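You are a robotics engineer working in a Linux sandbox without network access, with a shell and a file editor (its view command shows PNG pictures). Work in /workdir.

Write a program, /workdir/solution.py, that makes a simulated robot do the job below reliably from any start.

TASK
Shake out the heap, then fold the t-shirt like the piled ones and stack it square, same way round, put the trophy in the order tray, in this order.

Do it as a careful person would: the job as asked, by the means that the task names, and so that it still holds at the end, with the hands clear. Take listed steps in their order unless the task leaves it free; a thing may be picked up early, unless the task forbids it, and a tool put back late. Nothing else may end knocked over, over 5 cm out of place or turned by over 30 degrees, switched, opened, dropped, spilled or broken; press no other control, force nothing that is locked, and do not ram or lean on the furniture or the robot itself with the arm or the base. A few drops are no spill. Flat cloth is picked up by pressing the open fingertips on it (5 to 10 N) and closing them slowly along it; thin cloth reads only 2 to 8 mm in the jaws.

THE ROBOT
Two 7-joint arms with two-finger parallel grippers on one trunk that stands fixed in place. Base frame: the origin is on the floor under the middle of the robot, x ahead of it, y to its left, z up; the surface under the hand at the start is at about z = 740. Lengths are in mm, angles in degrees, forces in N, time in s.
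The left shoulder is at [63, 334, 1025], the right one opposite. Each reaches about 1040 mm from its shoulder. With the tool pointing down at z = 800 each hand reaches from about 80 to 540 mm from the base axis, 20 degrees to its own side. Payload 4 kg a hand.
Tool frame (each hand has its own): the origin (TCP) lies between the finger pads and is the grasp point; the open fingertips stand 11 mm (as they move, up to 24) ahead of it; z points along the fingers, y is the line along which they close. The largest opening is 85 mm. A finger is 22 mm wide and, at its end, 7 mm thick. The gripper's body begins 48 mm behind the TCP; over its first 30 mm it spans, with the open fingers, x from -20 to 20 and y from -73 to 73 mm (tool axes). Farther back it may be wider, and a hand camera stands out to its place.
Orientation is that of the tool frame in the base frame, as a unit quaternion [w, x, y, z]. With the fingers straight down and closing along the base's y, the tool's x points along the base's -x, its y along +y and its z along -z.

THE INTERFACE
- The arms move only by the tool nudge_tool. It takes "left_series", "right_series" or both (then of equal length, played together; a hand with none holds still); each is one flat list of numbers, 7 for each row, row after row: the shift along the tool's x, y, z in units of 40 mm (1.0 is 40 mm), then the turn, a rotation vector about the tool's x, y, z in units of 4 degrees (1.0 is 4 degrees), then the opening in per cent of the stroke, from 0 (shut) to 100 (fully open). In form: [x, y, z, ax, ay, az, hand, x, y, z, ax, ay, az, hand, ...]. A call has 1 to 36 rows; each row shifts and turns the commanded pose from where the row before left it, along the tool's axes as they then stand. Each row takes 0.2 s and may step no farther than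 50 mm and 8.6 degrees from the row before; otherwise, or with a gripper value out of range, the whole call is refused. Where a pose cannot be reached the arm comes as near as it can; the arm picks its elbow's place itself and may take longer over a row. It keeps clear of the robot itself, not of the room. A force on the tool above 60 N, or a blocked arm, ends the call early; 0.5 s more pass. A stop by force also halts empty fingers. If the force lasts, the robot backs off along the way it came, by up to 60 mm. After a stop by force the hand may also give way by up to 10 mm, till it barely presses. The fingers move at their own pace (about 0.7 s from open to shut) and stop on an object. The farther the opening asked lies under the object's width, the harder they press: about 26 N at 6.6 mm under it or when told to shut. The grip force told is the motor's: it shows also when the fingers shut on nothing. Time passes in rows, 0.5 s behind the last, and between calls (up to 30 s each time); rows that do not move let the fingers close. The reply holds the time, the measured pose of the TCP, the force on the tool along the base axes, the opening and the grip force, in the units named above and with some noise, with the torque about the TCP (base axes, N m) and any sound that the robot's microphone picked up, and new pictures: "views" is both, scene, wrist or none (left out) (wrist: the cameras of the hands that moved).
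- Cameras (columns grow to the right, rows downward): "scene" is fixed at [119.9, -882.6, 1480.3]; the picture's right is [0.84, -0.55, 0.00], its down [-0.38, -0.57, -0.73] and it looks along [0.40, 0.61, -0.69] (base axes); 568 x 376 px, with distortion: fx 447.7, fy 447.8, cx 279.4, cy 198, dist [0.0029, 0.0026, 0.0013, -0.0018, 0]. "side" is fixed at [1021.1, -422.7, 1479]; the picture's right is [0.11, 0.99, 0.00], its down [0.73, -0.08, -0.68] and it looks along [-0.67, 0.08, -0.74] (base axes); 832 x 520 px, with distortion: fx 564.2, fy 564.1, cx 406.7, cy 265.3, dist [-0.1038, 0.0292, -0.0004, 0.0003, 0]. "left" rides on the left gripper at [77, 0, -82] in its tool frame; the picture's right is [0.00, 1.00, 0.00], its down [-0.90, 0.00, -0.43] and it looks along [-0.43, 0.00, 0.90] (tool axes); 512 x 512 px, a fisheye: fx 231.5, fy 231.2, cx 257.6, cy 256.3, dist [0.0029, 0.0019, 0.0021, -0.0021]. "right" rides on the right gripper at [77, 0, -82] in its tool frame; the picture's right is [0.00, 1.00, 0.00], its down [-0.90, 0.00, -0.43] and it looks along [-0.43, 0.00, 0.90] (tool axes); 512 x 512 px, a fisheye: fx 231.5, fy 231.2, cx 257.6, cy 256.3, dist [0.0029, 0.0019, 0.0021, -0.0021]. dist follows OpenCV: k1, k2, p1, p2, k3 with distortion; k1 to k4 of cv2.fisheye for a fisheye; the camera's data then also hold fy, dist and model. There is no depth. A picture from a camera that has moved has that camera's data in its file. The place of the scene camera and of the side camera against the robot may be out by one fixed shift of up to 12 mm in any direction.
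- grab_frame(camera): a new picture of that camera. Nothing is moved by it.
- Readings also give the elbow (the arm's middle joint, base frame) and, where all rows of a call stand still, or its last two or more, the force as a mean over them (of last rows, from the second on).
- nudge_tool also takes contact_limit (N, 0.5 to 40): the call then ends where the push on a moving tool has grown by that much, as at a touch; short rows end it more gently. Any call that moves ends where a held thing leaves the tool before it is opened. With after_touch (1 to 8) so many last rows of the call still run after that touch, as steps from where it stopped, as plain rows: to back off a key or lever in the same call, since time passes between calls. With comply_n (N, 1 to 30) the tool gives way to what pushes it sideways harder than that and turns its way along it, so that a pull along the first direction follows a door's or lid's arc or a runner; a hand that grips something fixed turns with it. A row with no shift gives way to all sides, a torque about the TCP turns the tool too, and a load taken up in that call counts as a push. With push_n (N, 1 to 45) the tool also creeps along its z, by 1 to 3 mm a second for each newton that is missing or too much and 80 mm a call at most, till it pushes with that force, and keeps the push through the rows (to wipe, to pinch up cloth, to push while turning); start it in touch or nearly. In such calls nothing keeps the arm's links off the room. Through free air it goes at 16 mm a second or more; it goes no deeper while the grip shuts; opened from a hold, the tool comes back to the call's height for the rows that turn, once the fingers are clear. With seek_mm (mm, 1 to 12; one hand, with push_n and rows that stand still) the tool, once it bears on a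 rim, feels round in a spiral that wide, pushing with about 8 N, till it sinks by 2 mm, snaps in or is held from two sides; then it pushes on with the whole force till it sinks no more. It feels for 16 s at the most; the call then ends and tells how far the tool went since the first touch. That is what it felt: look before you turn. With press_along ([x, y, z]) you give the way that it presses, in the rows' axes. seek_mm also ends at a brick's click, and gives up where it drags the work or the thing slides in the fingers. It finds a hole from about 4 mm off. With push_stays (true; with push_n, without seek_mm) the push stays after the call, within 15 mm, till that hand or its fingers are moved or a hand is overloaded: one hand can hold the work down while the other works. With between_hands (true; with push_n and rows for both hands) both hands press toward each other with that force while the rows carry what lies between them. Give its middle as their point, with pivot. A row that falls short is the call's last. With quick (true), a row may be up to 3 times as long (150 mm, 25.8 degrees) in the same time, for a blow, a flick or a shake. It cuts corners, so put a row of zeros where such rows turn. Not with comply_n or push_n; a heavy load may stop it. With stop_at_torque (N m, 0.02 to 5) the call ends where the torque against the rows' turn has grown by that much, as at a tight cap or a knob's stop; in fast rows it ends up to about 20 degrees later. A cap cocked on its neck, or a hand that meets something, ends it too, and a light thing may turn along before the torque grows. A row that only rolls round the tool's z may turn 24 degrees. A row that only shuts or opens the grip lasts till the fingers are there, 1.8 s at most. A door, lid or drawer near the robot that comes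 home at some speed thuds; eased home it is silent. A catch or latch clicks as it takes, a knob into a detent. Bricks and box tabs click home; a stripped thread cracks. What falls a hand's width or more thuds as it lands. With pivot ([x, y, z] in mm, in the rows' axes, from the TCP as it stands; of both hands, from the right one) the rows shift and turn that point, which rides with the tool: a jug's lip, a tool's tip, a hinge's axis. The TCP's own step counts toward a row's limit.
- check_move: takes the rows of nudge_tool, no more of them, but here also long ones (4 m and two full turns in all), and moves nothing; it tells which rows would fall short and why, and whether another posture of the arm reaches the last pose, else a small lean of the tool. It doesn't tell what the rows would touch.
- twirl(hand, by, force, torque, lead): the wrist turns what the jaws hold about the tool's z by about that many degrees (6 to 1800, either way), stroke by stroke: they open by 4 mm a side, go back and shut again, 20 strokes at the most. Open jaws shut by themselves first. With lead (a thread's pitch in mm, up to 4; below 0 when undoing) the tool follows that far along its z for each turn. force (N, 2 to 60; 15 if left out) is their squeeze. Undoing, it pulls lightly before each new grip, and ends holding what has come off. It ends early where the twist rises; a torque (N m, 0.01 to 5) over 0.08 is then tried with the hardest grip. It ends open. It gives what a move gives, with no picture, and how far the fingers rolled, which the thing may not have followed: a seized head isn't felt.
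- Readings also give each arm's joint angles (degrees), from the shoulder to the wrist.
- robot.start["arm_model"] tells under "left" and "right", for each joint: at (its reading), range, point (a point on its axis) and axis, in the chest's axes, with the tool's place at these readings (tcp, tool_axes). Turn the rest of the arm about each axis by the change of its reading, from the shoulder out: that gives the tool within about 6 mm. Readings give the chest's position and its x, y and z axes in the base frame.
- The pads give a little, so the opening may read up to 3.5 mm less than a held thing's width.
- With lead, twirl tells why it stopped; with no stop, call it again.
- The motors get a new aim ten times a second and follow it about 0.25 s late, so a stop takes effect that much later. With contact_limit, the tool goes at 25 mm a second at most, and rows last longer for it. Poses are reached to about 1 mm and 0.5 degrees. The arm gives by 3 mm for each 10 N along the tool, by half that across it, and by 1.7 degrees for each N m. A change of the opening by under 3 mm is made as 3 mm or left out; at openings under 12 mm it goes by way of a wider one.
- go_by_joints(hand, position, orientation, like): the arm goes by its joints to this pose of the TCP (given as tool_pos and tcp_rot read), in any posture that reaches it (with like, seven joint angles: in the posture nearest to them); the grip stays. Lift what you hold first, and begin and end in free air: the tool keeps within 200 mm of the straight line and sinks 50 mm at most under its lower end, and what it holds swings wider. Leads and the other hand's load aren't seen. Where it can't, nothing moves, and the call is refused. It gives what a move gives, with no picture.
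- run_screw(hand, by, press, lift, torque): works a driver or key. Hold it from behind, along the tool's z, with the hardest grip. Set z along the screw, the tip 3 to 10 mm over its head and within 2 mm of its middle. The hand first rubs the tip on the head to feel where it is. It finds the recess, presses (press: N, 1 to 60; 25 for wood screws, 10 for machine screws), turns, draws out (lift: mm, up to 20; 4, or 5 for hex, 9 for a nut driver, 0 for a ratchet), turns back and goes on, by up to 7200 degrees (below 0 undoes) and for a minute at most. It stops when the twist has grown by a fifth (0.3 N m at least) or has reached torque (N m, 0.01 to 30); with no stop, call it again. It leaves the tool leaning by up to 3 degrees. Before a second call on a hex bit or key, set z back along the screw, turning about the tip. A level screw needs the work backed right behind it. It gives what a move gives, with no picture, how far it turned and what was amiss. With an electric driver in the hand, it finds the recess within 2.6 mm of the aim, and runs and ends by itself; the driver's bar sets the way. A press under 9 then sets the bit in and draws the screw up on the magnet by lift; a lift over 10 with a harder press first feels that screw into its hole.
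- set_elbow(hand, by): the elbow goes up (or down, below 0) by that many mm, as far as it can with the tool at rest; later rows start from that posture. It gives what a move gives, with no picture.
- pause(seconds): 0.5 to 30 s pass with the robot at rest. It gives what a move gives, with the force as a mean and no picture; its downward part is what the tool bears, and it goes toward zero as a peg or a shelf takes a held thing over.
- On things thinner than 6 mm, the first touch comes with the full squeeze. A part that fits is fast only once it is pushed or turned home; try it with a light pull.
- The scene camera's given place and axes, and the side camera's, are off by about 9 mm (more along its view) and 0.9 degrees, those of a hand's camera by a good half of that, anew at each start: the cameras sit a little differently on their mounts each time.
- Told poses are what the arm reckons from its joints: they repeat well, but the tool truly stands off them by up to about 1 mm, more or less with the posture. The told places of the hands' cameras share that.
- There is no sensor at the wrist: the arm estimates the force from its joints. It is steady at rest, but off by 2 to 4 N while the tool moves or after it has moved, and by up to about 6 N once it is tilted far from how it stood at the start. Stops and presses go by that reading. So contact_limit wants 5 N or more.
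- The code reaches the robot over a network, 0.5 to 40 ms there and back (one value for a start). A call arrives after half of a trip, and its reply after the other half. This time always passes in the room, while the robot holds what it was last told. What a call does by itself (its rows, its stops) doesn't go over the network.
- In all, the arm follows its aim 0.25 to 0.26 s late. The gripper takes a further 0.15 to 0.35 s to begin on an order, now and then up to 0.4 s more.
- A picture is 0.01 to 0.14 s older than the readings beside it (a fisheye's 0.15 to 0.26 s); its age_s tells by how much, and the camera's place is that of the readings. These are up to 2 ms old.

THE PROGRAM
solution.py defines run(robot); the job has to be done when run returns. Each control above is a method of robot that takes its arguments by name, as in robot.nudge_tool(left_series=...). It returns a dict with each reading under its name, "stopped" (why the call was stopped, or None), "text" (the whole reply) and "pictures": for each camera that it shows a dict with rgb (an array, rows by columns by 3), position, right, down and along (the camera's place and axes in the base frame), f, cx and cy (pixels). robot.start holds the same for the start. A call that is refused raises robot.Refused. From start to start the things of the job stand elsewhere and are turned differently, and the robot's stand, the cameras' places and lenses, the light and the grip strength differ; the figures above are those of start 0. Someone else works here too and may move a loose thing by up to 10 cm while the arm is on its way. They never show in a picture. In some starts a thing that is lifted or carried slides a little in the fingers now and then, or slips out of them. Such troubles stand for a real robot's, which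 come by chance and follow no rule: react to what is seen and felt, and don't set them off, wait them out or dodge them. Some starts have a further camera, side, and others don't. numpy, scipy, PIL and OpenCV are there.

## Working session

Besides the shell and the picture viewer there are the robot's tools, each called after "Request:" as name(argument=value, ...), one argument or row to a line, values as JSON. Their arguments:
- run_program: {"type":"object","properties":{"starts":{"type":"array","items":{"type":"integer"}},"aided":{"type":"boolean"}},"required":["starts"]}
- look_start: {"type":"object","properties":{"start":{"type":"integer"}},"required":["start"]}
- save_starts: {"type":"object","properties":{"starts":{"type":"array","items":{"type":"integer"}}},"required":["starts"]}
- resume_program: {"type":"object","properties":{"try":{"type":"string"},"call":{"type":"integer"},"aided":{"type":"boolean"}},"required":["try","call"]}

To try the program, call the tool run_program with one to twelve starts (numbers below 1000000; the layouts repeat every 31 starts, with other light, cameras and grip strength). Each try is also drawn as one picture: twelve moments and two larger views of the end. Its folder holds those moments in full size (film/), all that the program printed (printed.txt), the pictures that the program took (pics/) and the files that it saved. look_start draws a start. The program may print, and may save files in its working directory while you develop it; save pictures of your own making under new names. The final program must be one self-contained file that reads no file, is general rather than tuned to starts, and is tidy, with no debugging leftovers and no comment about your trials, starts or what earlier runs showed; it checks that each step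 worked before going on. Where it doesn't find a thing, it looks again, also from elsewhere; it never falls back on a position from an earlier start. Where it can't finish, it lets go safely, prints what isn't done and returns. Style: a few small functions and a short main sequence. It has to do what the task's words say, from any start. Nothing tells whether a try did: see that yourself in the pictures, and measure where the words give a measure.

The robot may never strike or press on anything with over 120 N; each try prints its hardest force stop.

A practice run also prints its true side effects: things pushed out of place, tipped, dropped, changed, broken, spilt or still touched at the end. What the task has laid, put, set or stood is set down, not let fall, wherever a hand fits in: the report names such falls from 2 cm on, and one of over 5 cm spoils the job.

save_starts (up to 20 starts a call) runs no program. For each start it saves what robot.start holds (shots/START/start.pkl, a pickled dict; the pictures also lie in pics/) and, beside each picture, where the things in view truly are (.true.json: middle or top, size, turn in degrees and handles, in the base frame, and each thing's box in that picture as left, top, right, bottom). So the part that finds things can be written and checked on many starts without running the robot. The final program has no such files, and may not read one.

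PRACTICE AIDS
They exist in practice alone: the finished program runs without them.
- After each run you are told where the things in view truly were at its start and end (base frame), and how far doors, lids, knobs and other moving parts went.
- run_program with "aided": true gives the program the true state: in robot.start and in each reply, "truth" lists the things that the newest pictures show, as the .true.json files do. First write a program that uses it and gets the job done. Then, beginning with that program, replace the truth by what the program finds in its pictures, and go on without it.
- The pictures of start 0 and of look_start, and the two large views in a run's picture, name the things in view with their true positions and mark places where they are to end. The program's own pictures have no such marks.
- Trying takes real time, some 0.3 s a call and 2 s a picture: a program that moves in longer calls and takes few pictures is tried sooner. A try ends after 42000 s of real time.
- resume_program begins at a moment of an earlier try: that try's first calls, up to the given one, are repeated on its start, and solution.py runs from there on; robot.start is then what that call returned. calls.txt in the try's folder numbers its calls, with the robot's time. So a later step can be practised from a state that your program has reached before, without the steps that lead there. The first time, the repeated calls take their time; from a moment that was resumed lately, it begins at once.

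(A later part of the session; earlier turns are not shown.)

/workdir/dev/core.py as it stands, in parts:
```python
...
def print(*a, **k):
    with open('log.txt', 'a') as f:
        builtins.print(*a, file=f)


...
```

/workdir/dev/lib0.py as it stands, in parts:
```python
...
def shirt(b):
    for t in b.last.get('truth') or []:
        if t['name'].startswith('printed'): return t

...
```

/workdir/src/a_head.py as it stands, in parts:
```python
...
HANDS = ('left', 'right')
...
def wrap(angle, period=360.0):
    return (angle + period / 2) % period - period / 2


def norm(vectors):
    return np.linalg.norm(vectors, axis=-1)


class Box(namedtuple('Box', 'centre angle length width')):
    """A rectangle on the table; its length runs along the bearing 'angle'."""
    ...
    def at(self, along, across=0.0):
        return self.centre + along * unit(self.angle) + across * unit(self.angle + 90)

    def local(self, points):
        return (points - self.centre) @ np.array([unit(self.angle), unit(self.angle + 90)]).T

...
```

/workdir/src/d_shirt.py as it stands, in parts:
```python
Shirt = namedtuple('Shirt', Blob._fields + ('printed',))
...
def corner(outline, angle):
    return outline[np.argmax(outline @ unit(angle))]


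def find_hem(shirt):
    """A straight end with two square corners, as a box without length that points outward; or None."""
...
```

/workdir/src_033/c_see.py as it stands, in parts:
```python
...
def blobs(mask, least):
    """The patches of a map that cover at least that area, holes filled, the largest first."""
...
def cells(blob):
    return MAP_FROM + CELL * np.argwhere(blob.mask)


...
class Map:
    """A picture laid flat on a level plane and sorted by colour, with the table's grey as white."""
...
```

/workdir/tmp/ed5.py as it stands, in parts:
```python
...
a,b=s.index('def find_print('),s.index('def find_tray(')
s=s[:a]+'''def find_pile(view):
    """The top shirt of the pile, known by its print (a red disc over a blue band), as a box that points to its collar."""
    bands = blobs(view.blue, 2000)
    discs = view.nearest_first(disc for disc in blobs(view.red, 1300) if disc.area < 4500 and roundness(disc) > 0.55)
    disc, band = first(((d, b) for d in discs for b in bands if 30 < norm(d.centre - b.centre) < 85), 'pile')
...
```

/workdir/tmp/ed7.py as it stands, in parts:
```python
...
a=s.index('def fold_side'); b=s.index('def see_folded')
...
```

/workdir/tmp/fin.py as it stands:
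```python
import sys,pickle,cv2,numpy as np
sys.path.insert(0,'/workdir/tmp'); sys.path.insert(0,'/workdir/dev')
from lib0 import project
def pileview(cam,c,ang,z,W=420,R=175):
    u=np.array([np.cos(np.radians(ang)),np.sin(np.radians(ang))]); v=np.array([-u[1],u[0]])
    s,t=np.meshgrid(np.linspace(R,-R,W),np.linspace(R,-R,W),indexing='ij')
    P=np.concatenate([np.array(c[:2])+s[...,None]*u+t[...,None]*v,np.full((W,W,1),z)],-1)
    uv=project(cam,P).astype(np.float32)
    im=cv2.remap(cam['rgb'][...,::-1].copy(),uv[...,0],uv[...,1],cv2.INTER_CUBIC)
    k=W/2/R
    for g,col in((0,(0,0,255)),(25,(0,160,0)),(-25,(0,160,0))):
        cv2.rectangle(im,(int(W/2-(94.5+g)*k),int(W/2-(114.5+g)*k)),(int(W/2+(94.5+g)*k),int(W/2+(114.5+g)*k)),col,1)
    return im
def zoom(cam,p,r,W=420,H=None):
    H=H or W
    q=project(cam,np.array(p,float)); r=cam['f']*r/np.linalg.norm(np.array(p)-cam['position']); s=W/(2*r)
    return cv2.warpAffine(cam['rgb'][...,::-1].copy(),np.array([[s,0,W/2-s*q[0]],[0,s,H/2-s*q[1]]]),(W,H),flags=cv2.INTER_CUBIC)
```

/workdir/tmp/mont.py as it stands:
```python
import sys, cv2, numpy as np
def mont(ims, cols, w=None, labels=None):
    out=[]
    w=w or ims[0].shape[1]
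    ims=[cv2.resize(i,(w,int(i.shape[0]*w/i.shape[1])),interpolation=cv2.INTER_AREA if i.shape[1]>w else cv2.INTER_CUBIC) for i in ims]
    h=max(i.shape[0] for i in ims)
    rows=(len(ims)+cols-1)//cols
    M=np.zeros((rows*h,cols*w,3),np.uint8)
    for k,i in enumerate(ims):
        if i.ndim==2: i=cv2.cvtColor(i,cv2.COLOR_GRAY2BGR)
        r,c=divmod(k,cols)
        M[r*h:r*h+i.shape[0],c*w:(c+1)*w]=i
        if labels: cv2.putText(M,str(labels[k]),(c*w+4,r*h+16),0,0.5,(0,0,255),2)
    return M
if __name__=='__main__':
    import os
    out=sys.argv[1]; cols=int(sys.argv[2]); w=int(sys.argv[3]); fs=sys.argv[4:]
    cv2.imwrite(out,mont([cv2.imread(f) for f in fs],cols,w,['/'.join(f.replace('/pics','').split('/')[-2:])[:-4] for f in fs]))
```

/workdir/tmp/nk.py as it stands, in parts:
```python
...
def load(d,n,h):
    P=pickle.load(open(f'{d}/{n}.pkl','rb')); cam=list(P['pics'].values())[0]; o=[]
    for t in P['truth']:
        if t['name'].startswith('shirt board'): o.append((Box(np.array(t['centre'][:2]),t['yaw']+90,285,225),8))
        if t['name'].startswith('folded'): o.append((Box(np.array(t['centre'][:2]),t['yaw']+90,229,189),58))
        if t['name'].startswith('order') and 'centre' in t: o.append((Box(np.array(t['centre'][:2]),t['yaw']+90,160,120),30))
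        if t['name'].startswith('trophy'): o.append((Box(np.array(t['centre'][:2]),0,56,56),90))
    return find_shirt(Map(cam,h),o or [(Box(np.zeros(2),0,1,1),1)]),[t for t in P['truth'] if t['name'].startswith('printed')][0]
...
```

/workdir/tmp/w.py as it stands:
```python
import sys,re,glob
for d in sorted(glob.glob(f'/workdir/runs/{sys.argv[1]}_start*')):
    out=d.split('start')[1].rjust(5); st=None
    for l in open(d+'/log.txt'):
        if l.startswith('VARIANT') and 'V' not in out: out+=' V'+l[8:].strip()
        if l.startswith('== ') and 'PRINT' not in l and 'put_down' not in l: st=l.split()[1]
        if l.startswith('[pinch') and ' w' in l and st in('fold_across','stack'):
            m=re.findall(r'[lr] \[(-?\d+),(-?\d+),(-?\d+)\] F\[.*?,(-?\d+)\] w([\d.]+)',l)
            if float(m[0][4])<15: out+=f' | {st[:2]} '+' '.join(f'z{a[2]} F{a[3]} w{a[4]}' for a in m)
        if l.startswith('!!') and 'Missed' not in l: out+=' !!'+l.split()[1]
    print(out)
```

```bash
cd /workdir; grep -h "real=" runs/036_start44/log.txt | tail -1 | cut -c1-50; python3 tmp/w.py 036; for d in runs/036*; do echo ${d: -2} $(sed -n '/== fold_side/,/== fold_ac/p' $d/log.txt | grep -E 'beyond|== fold_side|pinch 5r|TEXT' | sed -E 's/== fold_side.*/|/; s/beyond//; s/^\[pinch.* (w[0-9.]+) .* (w[0-9.]+) .* (c[0-9]+) .*/\1 \2 \3/'); done; python3 tmp/cs.py 036; cd tmp; python3 g.py 036 6 280 fold_across,stack,pile 45 48 49 59 79 80 81 82 84 44:0 57:0
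```

```text
<p43 left t=529.1 real=4719>
   44 V100 | fo z10 F7 w2.0 z7 F8 w4.3 | st z9 F10 w0.8 z9 F10 w0.0 | st z19 F3 w0.0 z20 F2 w0.0 | st z11 F9 w2.7 z9 F10 w0.0 | st z11 F9 w2.3 z9 F11 w0.0
   45 V100 | fo z8 F6 w2.8 z6 F8 w4.0 | st z11 F10 w4.3 z10 F10 w6.8
   48 V100 | fo z7 F7 w4.4 z7 F8 w4.4 | st z16 F10 w3.6 z10 F10 w8.0
   49 V100 | fo z9 F7 w3.2 z6 F8 w4.0 | st z11 F10 w4.4 z12 F9 w5.2
   57 V125 | fo z8 F8 w3.1 z6 F8 w2.0 | st z10 F9 w2.0 z12 F10 w4.8 | st z9 F9 w0.0 z12 F9 w3.9 | st z9 F10 w0.0 z11 F11 w3.9 | st z9 F9 w0.0 z13 F8 w1.7
   59 V125 | fo z8 F7 w2.0 z6 F7 w2.4 | st z14 F9 w5.5 z14 F9 w4.0
   79 V100 | fo z8 F8 w1.7 z6 F8 w2.8 | st z12 F10 w4.8 z11 F9 w3.9 !!check_stack
   80 V100 | fo z7 F8 w0.0 z7 F8 w2.1 | fo z8 F8 w0.0 z7 F7 w3.2 | fo z9 F7 w2.1 z8 F7 w3.6 | st z13 F9 w4.4 z14 F9 w3.2
   81 V125 | fo z8 F8 w3.5 z7 F8 w2.3 | st z11 F10 w2.0 z13 F9 w4.3 | st z13 F10 w6.2 z12 F10 w4.3 !!check_stack
   82 V100 | fo z8 F7 w3.2 z6 F8 w3.2 | st z13 F9 w5.3 z13 F9 w4.8
   83 V100 !!fold_side
   84 V100 | fo z9 F8 w1.9 z7 F8 w2.4 | st z11 F10 w5.5 z12 F9 w5.3 !!check_stack
44 | w3.5 w2.3 c127 2 3 | w2.3 w2.0 c252 10 7 4 -1
45 | w2.5 w2.8 c135 12 5 2 -2 | w2.5 w0.0 c185 | w4.0 w1.9 c184 16 2 2 -2
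48 | w3.2 w3.2 c131 3 4 | w2.4 w1.6 c213 10 5 3 -1
49 | w2.0 w2.0 c125 13 10 0 -1 | w2.4 w0.0 c210 | w3.2 w2.0 c214 12 7 3 -2
57 | w3.1 w2.5 c132 -4 -2 | w2.5 w2.0 c200 15 5 5 -1
59 | w1.5 w2.0 c131 14 10 1 -1 | w2.4 w0.0 c235 | w2.4 w2.4 c233 22 10 3 2
79 | w2.0 w2.5 c133 6 9 2 -1 | w2.5 w1.7 c185 17 6 2 0
80 | w2.1 w2.5 c132 11 7 2 -1 | w2.9 w2.1 c225 15 9 7 -3 0 -3
81 | w1.6 w2.3 c131 17 9 3 -3 | w2.3 w1.6 c195 7 13 1 -3
82 | w2.0 w2.4 c130 11 6 1 -2 | w2.0 w1.5 c213 14 2 2 -4
83 |
84 | w1.9 w2.4 c126 11 9 3 -1 | w1.9 w1.7 c211 17 6 4 -5
/036_start45 [15. 12.]   2.3 sil [-125. -104.] [135. 110.] neck [106.   5.] 1 own [81. 97.] [ 49. -16.] [ 32. -72.] [7. 2.] top 40 0.28
/036_start48 [12. -6.]  -2.3 sil [-121. -104.] [135. 103.] neck [104. -18.] 1 own [99. 89.] [ 77. -19.] [  9. -42.] [36. 60.] top 39 0.27
/036_start49 [13. 16.]  -0.7 sil [-124. -106.] [136. 108.] neck [111.   2.] 1 own [86. 29.] [ 81. -44.] [ 18. -73.] [37.  9.] top 38 0.28
/036_start59 [ 3. 14.]   2.7 sil [-124. -107.] [136. 108.] neck [109.   6.] 1 own [58. 28.] [ 67. -18.] [ 14. -70.] [ 5. 18.] top 40 0.28
/036_start79 [17. 29.]  10.1 sil [-124. -105.] [134. 132.] neck [110.  43.] 1 own [80. 69.] [ 85. -36.] [ 41. -54.] [16. 32.] top 35 0.29
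/036_start80 [17. 24.]   6.2 sil [-124. -106.] [139. 112.] neck [117.  25.] 0 own [66. 32.] [ 75. -22.] [ 49. -84.] [24. -2.] top 39 0.29
/036_start81 [10. 26.]  13.2 sil [-123. -105.] [135. 118.] neck [114.  47.] -1 own [86. 45.] [ 77. -33.] [ 29. -54.] [26. 17.] top 39 0.28
/036_start82 [-13.  17.]   2.1 sil [-128. -108.] [134. 101.] neck [96. 17.] 9 own [89. 12.] [ 79. -29.] [  4. -96.] [  0. -17.] top 36 0.27
/036_start84 [32.  4.]   1.2 sil [-122. -107.] [136. 106.] neck [119.   3.] -12 own [73. 46.] [ 43. -12.] [ 47. -48.] [20. 20.] top 40 0.3
```

View /workdir/tmp/a.jpg

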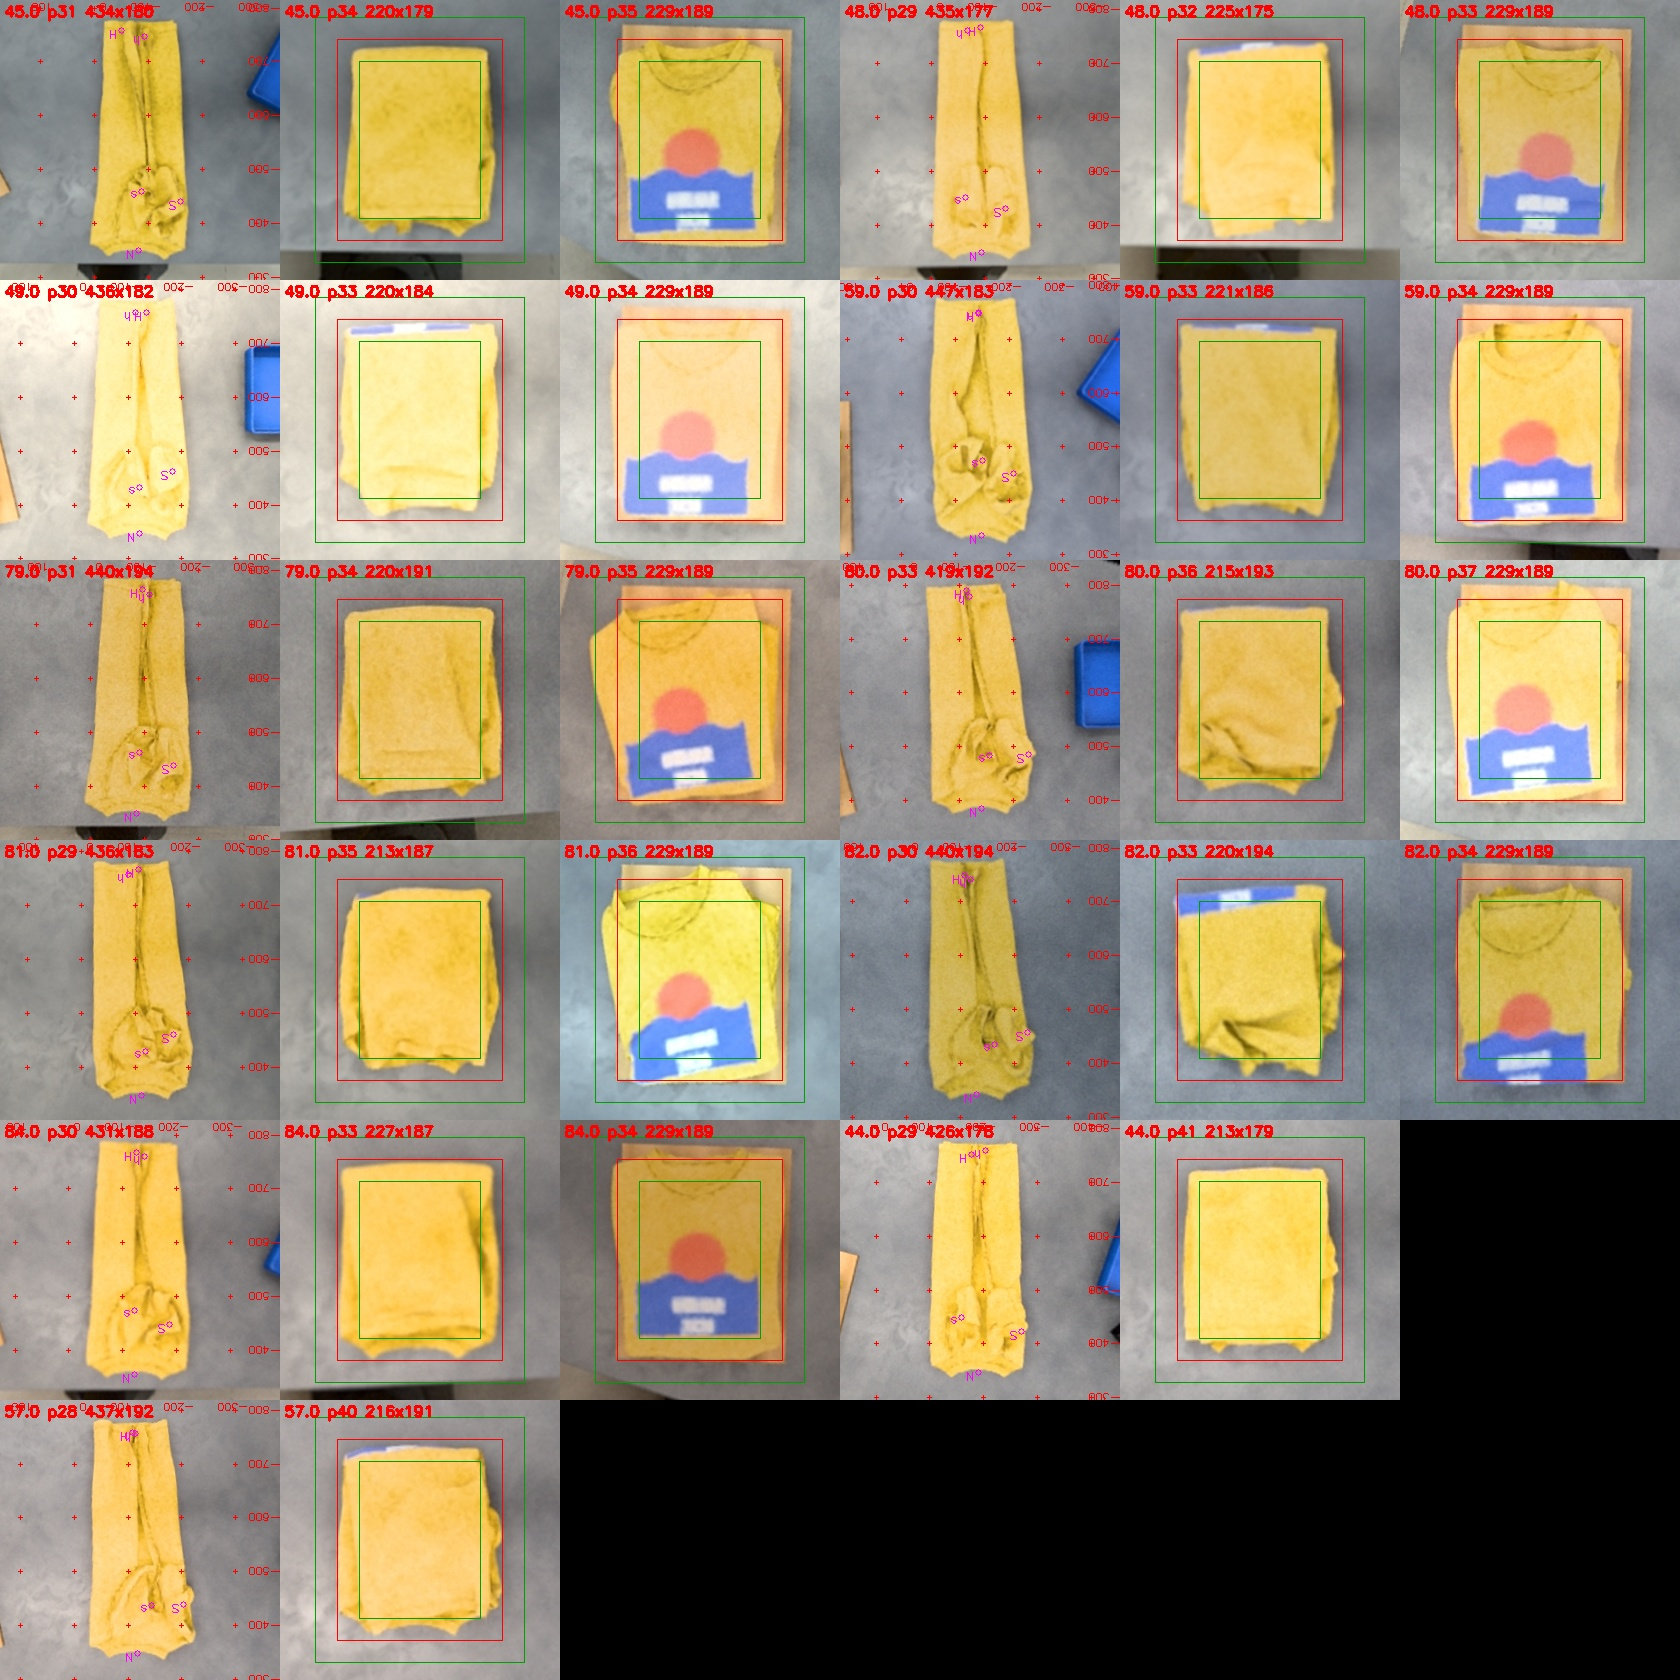

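```bash
cd /workdir; for r in 024 028; do python3 tmp/w.py $r | sed -E 's/ F-?[0-9]+//g; s/!![a-z_]+//g' | cut -c1-230; done; for v in 018 024 028; do echo "## $v"; sed -n '/^def stack/,/^def check/p' src_$v/e_steps.py | grep -E "abreast|pinch"; grep -A1 "for grip in" src_$v/b_arms.py; done; grep -E "arms.pinch\(over\(fold|fold.width" runs/032_start44/solution.py; grep -n "push_n" dev/*.py | cut -c1-200 | head; tail -8 runs/036_start83/log.txt | cut -c1-250; tail -5 runs/036_start83/calls.txt | cut -c1-300; ls runs/036_start83/pics | head -4; cat runs/036_start83/pics/$(ls runs/036_start83/pics | grep json | head -1) | head -c 600
```

```text
   85 | fo z5 w6.8 z6 w2.3 
  117 | fo z5 w3.6 z6 w2.4 | st z12 w8.4 z9 w3.2
  131 | fo z5 w3.2 z5 w4.9 | st z12 w3.6 z9 w7.6      | fo z5 w2.9 z5 w2.9 | st z9 w5.9 z12 w6.8      | fo z5 w3.6 z5 w3.2 | st z9 w4.0 z12 w5.6      | fo z5 w2.3 z7 w2.3 | st z9 w3.6 z8 w5.9 
  156  | fo z5 w4.3 z6 w5.6 | st z14 w4.1 z9 w7.6
   41 | fo z6 w4.5 z5 w3.5  | fo z7 w3.2 z7 w3.5 | st z11 w2.4 z9 w3.5       | fo z6 w4.0 z7 w2.4 | st z14 w8.3 z9 w5.6       
   65 | fo z5 w2.6 z5 w2.9  | fo z6 w6.4 z5 w3.8 | st z9 w7.0 z10 w6.7
   67 | fo z5 w6.1 z5 w4.5 | st z7 w7.7 z11 w6.4       | fo z3 w0.0 z8 w3.2 | fo z3 w0.0 z8 w3.2 | fo z3 w0.0 z7 w3.2
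   68 | fo z5 w3.6 z4 w6.3 | st z9 w4.3 z12 w4.0      | fo z6 w2.0 z4 w2.0  
   70 | fo z5 w6.7 z6 w3.6 | st z10 w3.6 z9 w7.2      | fo z5 w2.9 z5 w6.0 | st z8 w6.7 z11 w6.7     
   71 | fo z4 w2.3 z4 w4.3 | st z9 w8.1 z14 w6.1
   73 | fo z8 w1.6 z5 w4.4 | st z8 w6.5 z9 w6.8             
   75 | fo z6 w4.3 z6 w2.9 | st z9 w5.9 z9 w2.9       | fo z6 w3.2 z4 w2.9 | st z10 w6.8 z11 w1.6     
   76 | fo z5 w4.3 z5 w5.9 | st z10 w6.8 z7 w3.6      | fo z5 w4.0 z4 w4.0 | st z11 w7.2 z10 w5.9      | fo z6 w4.0 z5 w2.3 | st z12 w4.9 z8 w4.0      | fo z5 w4.0 z5 w5.6 | st z11 w3.6 z8 w6.8 
## 018
    on = lambda box, along, z: abreast(box.at(along), z, 130, box.angle, CAMERAS_OUT, vee=8)
    arms.pinch(on(packet, fold - 12, 28), 65, push=10.0)
        self.play({hand: [[0.0] * 6 + [grip] for grip in (opening, opening, opening, 0.0, 0.0)] for hand in spots},
                  push_n=push)
## 024
    arms.pinch(on(packet, hold, 22, 30), 52, push=9.0, ends=on(packet, hold, 22))
        rows = {hand: [[0.0] * 6 + [grip] for grip in (opening, opening, opening, 0.0, 0.0)] for hand in spots}
        for hand in ends or ():
## 028
    arms.pinch(on(packet, hold, 22, 34), 58, push=9.0, ends=on(packet, hold, 22))
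        rows = {hand: [[0.0] * 6 + [grip] for grip in (opening, opening, opening, 0.0, 0.0)] for hand in spots}
        for hand in ends or ():
        return abreast(box.at(along), z, max(fold.width - 44, 100), box.angle, CAMERAS_OUT, 12, grip)
    arms.pinch(over(fold, 8, 28), 65, push=10.0)
dev/act.py:42:    a.play({h: [[0] * 6 + [opening]] * 3 + [[0] * 6 + [g] for g in steps] + [[0] * 7] for h in spots}, push_n=push)
dev/core.py:157:        if short and not options.get('contact_limit') and not options.get('push_n'):
dev/lib0.py:115:    b.go({**{h: () for h in spots}, 'n': 6}, tag=tag + ' press', push_n=push)
dev/lib0.py:116:    b.go({**{h: (None, None, 0) for h in spots}, 'n': n}, {**{h: () for h in spots}, 'n': 3}, tag=tag + ' shut', push_n=push)
dev/lib0.py:125:    b.last = b.r.nudge_tool(**rows, push_n=push)
<p20 right t=224.1 real=1743>
    find_shirt [ 555. -187.] area 134148.0 print 0.0 box [ 550. -186.] -2.8 419x417 {'centre': [551, -185, 745], 'top_z': 773, 'own_corners': [[746, -35, 758], [738, -338, 764], [462, -356, 748], [437, 12, 757]], 'neck': [351, -182, 744]}
!! fold_side Trouble('a move was refused: it found no way there; nothing moved')
== put_down
== PRINT Not done: fold and stack the t-shirt; put the trophy in the order tray (a move was refused: it found no way there; nothing moved)
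END OK
<p21 right t=231.8 real=1752>
<p22 left t=237.4 real=1758>
90 231.8 s grab_frame
91 232.9 s pause
92 236.3 s go_by_joints
93 237.4 s pause
94 237.4 s grab_frame
000_left.json
000_left.png
000_right.json
000_right.png
{"position": [466.4, -34.9, 1167.9], "right": [0.0007, 1.0, -0.0015], "down": [0.9029, 0.0001, 0.4298], "along": [0.4298, -0.0017, -0.9029], "f": 231.5, "cx": 257.6, "cy": 256.3, "fy": 231.2, "dist": [0.0029, 0.0019, 0.0021, -0.0021], "model": "fisheye", "age_s": 0.218}
```

```bash
cd /workdir; sed -n '/^def stack/,/^def check/p' src_028/e_steps.py; sed -n '/^def stack/,/^def check/p' src_018/e_steps.py; sed -n '/== stack/,$p' runs/036_start44/log.txt | grep -E "pinch" | cut -c1-170; sed -n 30,48p dev/act.py
```

```text
def stack(arms, table):
    """Take the folded shirt by both sides near its shoulders, and draw it onto the pile."""
    pile = table.see_pile(table.pile.centre)
    packet = see_folded(table, (pile.length - 22, pile.length + 24), 22.0)
    hold, span = packet.length / 2 - 85, packet.width - 54

    def on(box, along, z, wider=0.0, tilt=0.0, grip=None):
        across = {hand: SIDE[hand] * unit(box.angle + 90) for hand in HANDS}
        return {hand: aim(box.at(along) + across[hand] * (span + wider) / 2, z, box.angle + 180,
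                          tilt * unit(box.angle) - 18 * across[hand], grip) for hand in HANDS}

    arms.pinch(on(packet, hold, 22, 34), 58, push=9.0, ends=on(packet, hold, 22))
    arms.carry(on(packet, hold - 15, 90), on(packet, hold - 70, PILE_HEIGHT + 160, tilt=10))
    arms.carry(on(pile, hold - 45, PILE_HEIGHT + 160, tilt=10), pace=35.0)
    arms.carry(*(on(pile, hold - back, PILE_HEIGHT + z, tilt=tilt)
                 for back, z, tilt in ((40, 115, 10), (16, 65, 10), (0, 16, 5))), pace=25.0)
    arms.move(on(pile, hold, PILE_HEIGHT + 16, 40, 5, grip=48), pace=4.0)
    arms.withdraw(48)


def check_stack(arms, table):
def stack(arms, table):
    """Lift the folded shirt by its fold and draw it onto the pile, so that it turns face up."""
    pile = table.pile = table.see_pile([table.pile.centre, (560, 60), (560, 400)])
    packet = see_folded(table, pile.length, 22.0)
    fold = packet.length / 2
    on = lambda box, along, z: abreast(box.at(along), z, 130, box.angle, CAMERAS_OUT, vee=8)
    arms.pinch(on(packet, fold - 12, 28), 65, push=10.0)
    arms.carry(on(packet, fold - 50, 110), on(packet, fold - 130, 290), on(pile, 100, PILE_HEIGHT + 230), pace=35.0)
    arms.carry(*(on(pile, along, PILE_HEIGHT + z) for along, z in ((50, 165), (-40, 75), (20 - fold, 18))), pace=25.0)
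    arms.withdraw(60, back=-28 * unit(pile.angle))


# ---------------------------------------------------------------- the trophy

def place_trophy(arms, table):
    arms.park()
    tray = search(arms, 'right', find_tray, TRAY_HEIGHT - 2, [table.tray.centre, *RIGHT_VIEWS])
    for _ in range(4):
        table.trophy = search(arms, 'right', find_trophy, TROPHY_HEIGHT - 2, [table.trophy.centre, *RIGHT_VIEWS])
        arms.move({'right': aim(table.trophy.centre, TROPHY_HEIGHT + 20, 180, (0, 0), 100)})
        if norm(find_trophy(Map(arms.picture('right'), TROPHY_HEIGHT - 2)).centre - table.trophy.centre) < 13:
            break
        arms.move({'right': aim(z=200)})
    arms.move({'right': aim(z=TROPHY_HEIGHT - 35)}, contact_limit=8.0)
    arms.grip(['right'], 43.0)
    arms.carry({'right': aim(z=TROPHY_HEIGHT + 7)}, {'right': aim(tray.centre)}, {'right': aim(z=TROPHY_HEIGHT - 20)})
    arms.move({'right': aim(z=TROPHY_HEIGHT - 45)}, contact_limit=6.0)
    arms.withdraw(100)


def run(robot):
    arms = Arms(robot)
    table = Table(arms)
    body_width = shake_out(arms, table)
    for side in (-1, 1):
        fold_side(arms, table, side, body_width)
    fold_across(arms, table)
    stack(arms, table)
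    place_trophy(arms, table)
[pinch 7r] t=375.7 real=3475  | l [560,-135,31] F[0,0,2] w55.8 J[28,69,-24,41,7,73,-128] | r [558,-246,31] F[0,-2,2] w55.4 J[-13,53,-26,81,9,59,-102] | c120 sw24,22
[pinch 5r] t=380.8 real=3692  | l [556,-141,9] F[0,2,10] w0.8 J[29,70,-23,42,6,70,-128] | r [555,-241,9] F[1,-2,10] w0.0 J[-12,54,-26,83,9,55,-102] | c109 sw23,21
!! stack Missed('a pinch caught too little cloth')
== PRINT Trying again: a pinch caught too little cloth
[pinch 7r] t=420.9 real=3881  | l [547,-146,31] F[0,1,3] w56.2 J[29,69,-26,43,9,72,-130] | r [545,-237,30] F[0,-4,2] w55.4 J[-12,52,-26,84,9,57,-104] | c101 sw26,21
[pinch 5r] t=423.4 real=3947  | l [545,-148,19] F[-1,0,3] w0.0 J[29,69,-26,43,9,70,-130] | r [543,-234,20] F[0,-3,2] w0.0 J[-12,52,-26,84,9,56,-104] | c97 sw26,21
!! stack Missed('a pinch caught too little cloth')
== PRINT Trying again: a pinch caught too little cloth
[pinch 7r] t=461.8 real=4050  | l [545,-145,31] F[-1,1,1] w55.4 J[29,68,-27,44,10,71,-131] | r [544,-236,31] F[0,-2,1] w55.4 J[-12,51,-26,85,8,56,-103] | c100 sw26,21
[pinch 5r] t=466.1 real=4208  | l [542,-151,11] F[-2,3,9] w2.7 J[29,70,-26,44,10,69,-131] | r [541,-231,9] F[0,-5,10] w0.0 J[-11,53,-24,86,8,53,-104] | c89 sw26,20
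!! stack Missed('a pinch caught too little cloth')
== PRINT Trying again: a pinch caught too little cloth
[pinch 7r] t=505.8 real=4412  | l [550,-139,31] F[-2,1,1] w55.8 J[28,68,-28,44,11,71,-131] | r [548,-240,31] F[0,-1,1] w55.4 J[-12,52,-26,84,9,57,-103] | c110 sw27,21
[pinch 5r] t=510.1 real=4569  | l [546,-144,11] F[-1,3,9] w2.3 J[28,70,-27,45,11,69,-131] | r [544,-235,9] F[1,-5,11] w0.0 J[-11,53,-25,85,9,54,-103] | c100 sw27,21
!! stack Missed('a pinch caught too little cloth')
== PRINT Not done: fold and stack the t-shirt; put the trophy in the order tray (a pinch caught too little cloth)
def pair(c, z, w, ang=0, yaw=None, vee=0, lean=(0, 0), grip=None, **kw):
    d = unit(ang + 90)
    return {h: aim(np.array(c[:2]) + SIDE[h] * d * w / 2, z, None if yaw is None else yaw[i] + ang, np.array(lean) - SIDE[h] * d * vee, grip) for i, h in enumerate(HANDS)} | kw

def look(a, name, y, x=440, cams=('left', 'right', 'side')):
    a.move({h: aim((x, y + SIDE[h] * 115), 320, 180, (0, 0), 100) for h in HANDS}, tag='look', step=90, turn=20, quick=True)
    return a.snap(name, cams)

def pinch(a, spots, opening=40, push=7, z0=6, steps=(0,), zup=110, tag='pinch'):
    """spots: hand -> (xy, yaw[, lean])"""
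    a.move({h: aim(s[0], zup, s[1], s[2] if len(s) > 2 else (0, 0), opening) for h, s in spots.items()}, tag=tag + ' over', step=90, turn=20, quick=True)
    a.move({h: aim(z=z0 + 20) for h in spots}, {h: aim(z=z0) for h in spots} | {'rows': 2}, tag=tag + ' down')
    a.play({h: [[0] * 6 + [opening]] * 3 + [[0] * 6 + [g] for g in steps] + [[0] * 7] for h in spots}, push_n=push)
    for h in spots:
        a.goal[h][2], a.goal[h][6] = a.tip(h)[2], 0.0
    a.log(tag + ' shut')

def shake(a, amp=45, n=2):
    base = {h: a.goal[h].copy() for h in HANDS}
```

```bash
cd /workdir; cat > tmp/hang3.py <<'E'
import sys,pickle,glob
sys.path.insert(0,'/workdir/tmp'); sys.path.insert(0,'/workdir/dev')
from mont import mont
from fin import pileview
exec(''.join(open(f'/workdir/src/{f}.py').read() for f in ('a_head','b_arms','c_see','d_shirt','e_steps')))
np.set_printoptions(precision=0,suppress=True,linewidth=200)
ims=[];lab=[]
for d in sorted(glob.glob(f'/workdir/runs/033_start*')):
    Q=[pickle.load(open(f,'rb')) for f in sorted(glob.glob(d+'/q*.pkl'))]
    if not Q: continue
    t=max((t for t in Q[0]['truth'] if t['name'].startswith('folded')),key=lambda t:t['centre'][2]); T=Box(np.array(t['centre'][:2]),t['yaw']+90,229,189)
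    out=d[-3:]
    for h in HANDS:
        v=Map(Q[1]['pics'][h],80.); out+=f" {h} {[(T.local(b.centre),b.area) for b in blobs(v.red,600)]}"
        if len(ims)<10: ims.append(pileview(Q[1]['pics'][h],T.centre,T.angle,810,300,160)); lab.append(d[-2:])
    print(out)
cv2.imwrite('/workdir/tmp/a.jpg',mont(ims,5,300,lab))
E
python3 tmp/hang3.py
```

```text
t45 left [] right []
t48 left [] right [(array([-9., -8.]), np.float64(1408.0))]
t49 left [] right []
t57 left [] right [(array([ 33., 256.]), np.float64(1272.0))]
t59 left [(array([  5., -16.]), np.float64(1368.0))] right []
t60 left [(array([8., 7.]), np.float64(2156.0))] right [(array([ 6., -0.]), np.float64(1676.0))]
t78 left [] right []
t80 left [] right [(array([-12.,   5.]), np.float64(1132.0))]
t82 left [] right []
```

View /workdir/tmp/a.jpg

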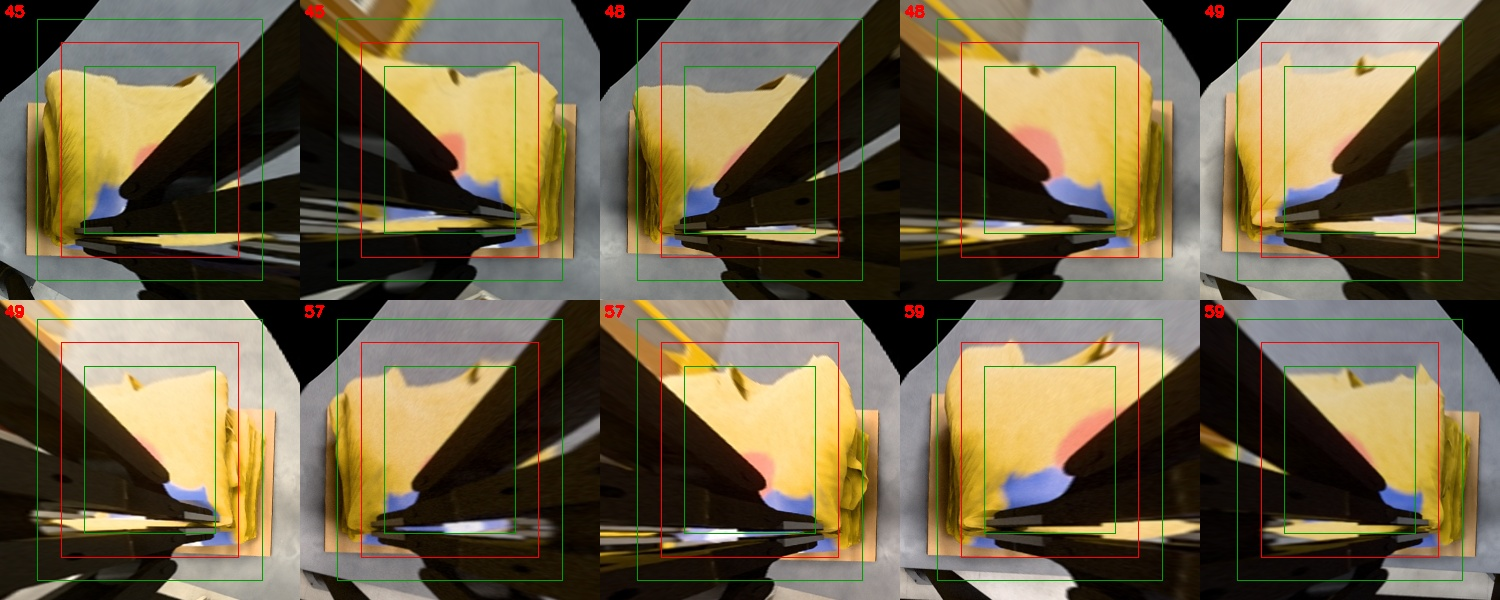

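```bash
cd /workdir; tail -13 runs/036_start83/calls.txt | head -8; cd tmp; python3 hold.py 036 44 80 82 49; python3 -c "
import cv2
a=cv2.imread('a.jpg'); cv2.imwrite('a.jpg',cv2.hconcat([a[:500,:750],a[500:,:750]]))"
```

```text
82 222.8 s pause
83 222.9 s grab_frame
84 224.1 s pause
85 224.2 s grab_frame
86 227.6 s go_by_joints
87 228.7 s pause
88 230.8 s go_by_joints
89 231.8 s pause
```

View /workdir/tmp/a.jpg

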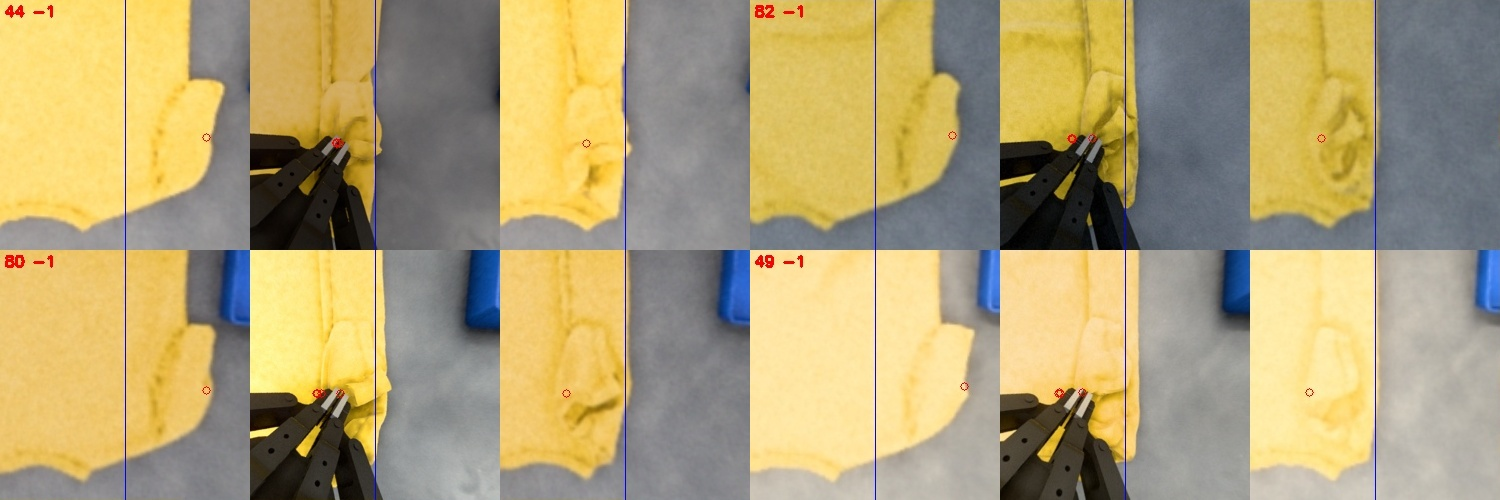

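```bash
cd /workdir; cat > tmp/tee.py <<'E'
from nk import *
import os
from multiprocessing import Pool
def one(a):
    try: s,t=load(*a,6.); return a,tuple(s),np.array(t['own_corners'])[:,:2],t['lies_open']
    except Exception: return None
if not os.path.exists('/workdir/tmp/tee.pkl'):
    jobs=[]
    for d in sorted(glob.glob('/workdir/runs/0*_start*')):
        if not os.path.exists(d+'/log.txt') or int(d.split('/')[-1][:3])<17: continue
        for l in open(d+'/log.txt'):
            if l.startswith('<p'): pic=l[1:].split()[0]
            if l.startswith('    find_hem'): jobs.append((d,pic))
    pickle.dump([r for r in Pool(4).map(one,jobs) if r],open('/workdir/tmp/tee.pkl','wb'))
D=pickle.load(open('/workdir/tmp/tee.pkl','rb'))
def guess(shirt):
    points=cells(shirt)[::7]
    def fit(angle):
        along,across=Box(shirt.centre,angle,0,0).local(points).T; across=np.abs(across)
        inT=(along<200)&(along>-228+0.42*np.maximum(across-50,0))&((across<160)|(along<-40)&(across<225))
        c=inT.mean()*shirt.area
        return c/(shirt.area+146000-c)
    f={a:fit(a) for a in range(-180,180,4)}; a=max(f,key=f.get)
    rival=max(v for k,v in f.items() if abs(wrap(k-a))>50)
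    l,r=corner(shirt.outline,a+40),corner(shirt.outline,a-40)
    return f[a],rival,l,r
R=[]
for a,s,own,op in D:
    s=Shirt(*s); h=find_hem(s); f,rv,l,r=guess(s)
    err=lambda l,r:min(norm(own[:2]-[l,r]).max(),norm(own[:2]-[r,l]).max())
    eh=err(h.at(0,h.width/2),h.at(0,-h.width/2)) if h else None
    R.append((f,rv,err(l,r),norm(l-r),eh,s.area,a[0][14:]+a[1]))
print(len(R),'strict',sum(r[4] is not None for r in R),'strict wrong',sum(r[4] is not None and r[4]>60 for r in R))
print('strict right, guess wrong',[(round(r[0],2),round(r[1],2)) for r in R if r[4] is not None and r[4]<60 and r[2]>60 and r[0]>.72])
for r in sorted(R,key=lambda r:-r[0]):
    if (r[4] is None or r[4]>60) and r[0]>.66: print('%.2f %.2f err %3.0f w%3.0f'%r[:4],r[4] and int(r[4]),int(r[5]/1000),r[6])
E
cd tmp; time python3 tee.py
```

```text
461 strict 254 strict wrong 11
strict right, guess wrong [(np.float64(0.85), np.float64(0.77)), (np.float64(0.73), np.float64(0.72)), (np.float64(0.73), np.float64(0.72)), (np.float64(0.75), np.float64(0.73))]
0.90 0.79 err  22 w304 None 141 035_start49p18
0.89 0.79 err  19 w310 None 137 032_start57p19
0.89 0.80 err  18 w328 None 142 035_start49p45
0.89 0.78 err   7 w304 None 135 035_start81p23
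0.89 0.81 err   7 w282 None 140 035_start49p40
0.88 0.79 err   7 w304 None 135 035_start81p22
0.87 0.80 err  58 w305 61 134 035_start49p22
0.85 0.79 err  11 w294 None 131 035_start82p29
0.85 0.79 err   9 w292 None 131 035_start82p25
0.85 0.78 err  11 w270 None 130 035_start81p39
0.85 0.77 err  58 w296 None 129 035_start81p27
0.83 0.77 err  46 w217 None 126 035_start81p29
0.80 0.74 err   5 w244 None 121 028_start131p41
0.75 0.71 err  53 w234 None 111 028_start70p41
0.75 0.74 err 373 w298 60 157 035_start49p24
0.75 0.71 err  54 w218 None 117 028_start67p37
0.74 0.72 err  57 w197 None 114 028_start131p44
0.73 0.71 err 479 w331 None 163 035_start59p25
0.73 0.73 err 479 w319 None 160 035_start49p35
0.73 0.73 err 475 w333 None 161 035_start49p36
0.71 0.70 err 406 w107 None 115 028_start76p84
0.70 0.70 err 327 w220 None 109 028_start131p71
0.70 0.68 err 480 w 22 None 114 028_start68p57
0.70 0.68 err 329 w217 None 104 028_start41p61
0.69 0.67 err 500 w 17 None 114 028_start68p58
0.69 0.67 err 502 w 13 None 114 028_start68p60
0.69 0.67 err 474 w220 None 114 028_start68p59
0.69 0.68 err 388 w109 None 105 035_start81p32
0.68 0.68 err  63 w278 None 99 028_start41p54
0.68 0.68 err  14 w283 None 99 028_start75p40
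0.67 0.66 err 370 w231 None 101 035_start81p34
0.67 0.67 err  93 w292 None 97 028_start131p68
0.67 0.66 err 155 w340 None 105 032_start57p20
real	0m53.690s
user	1m22.325s
sys	0m5.166s
```

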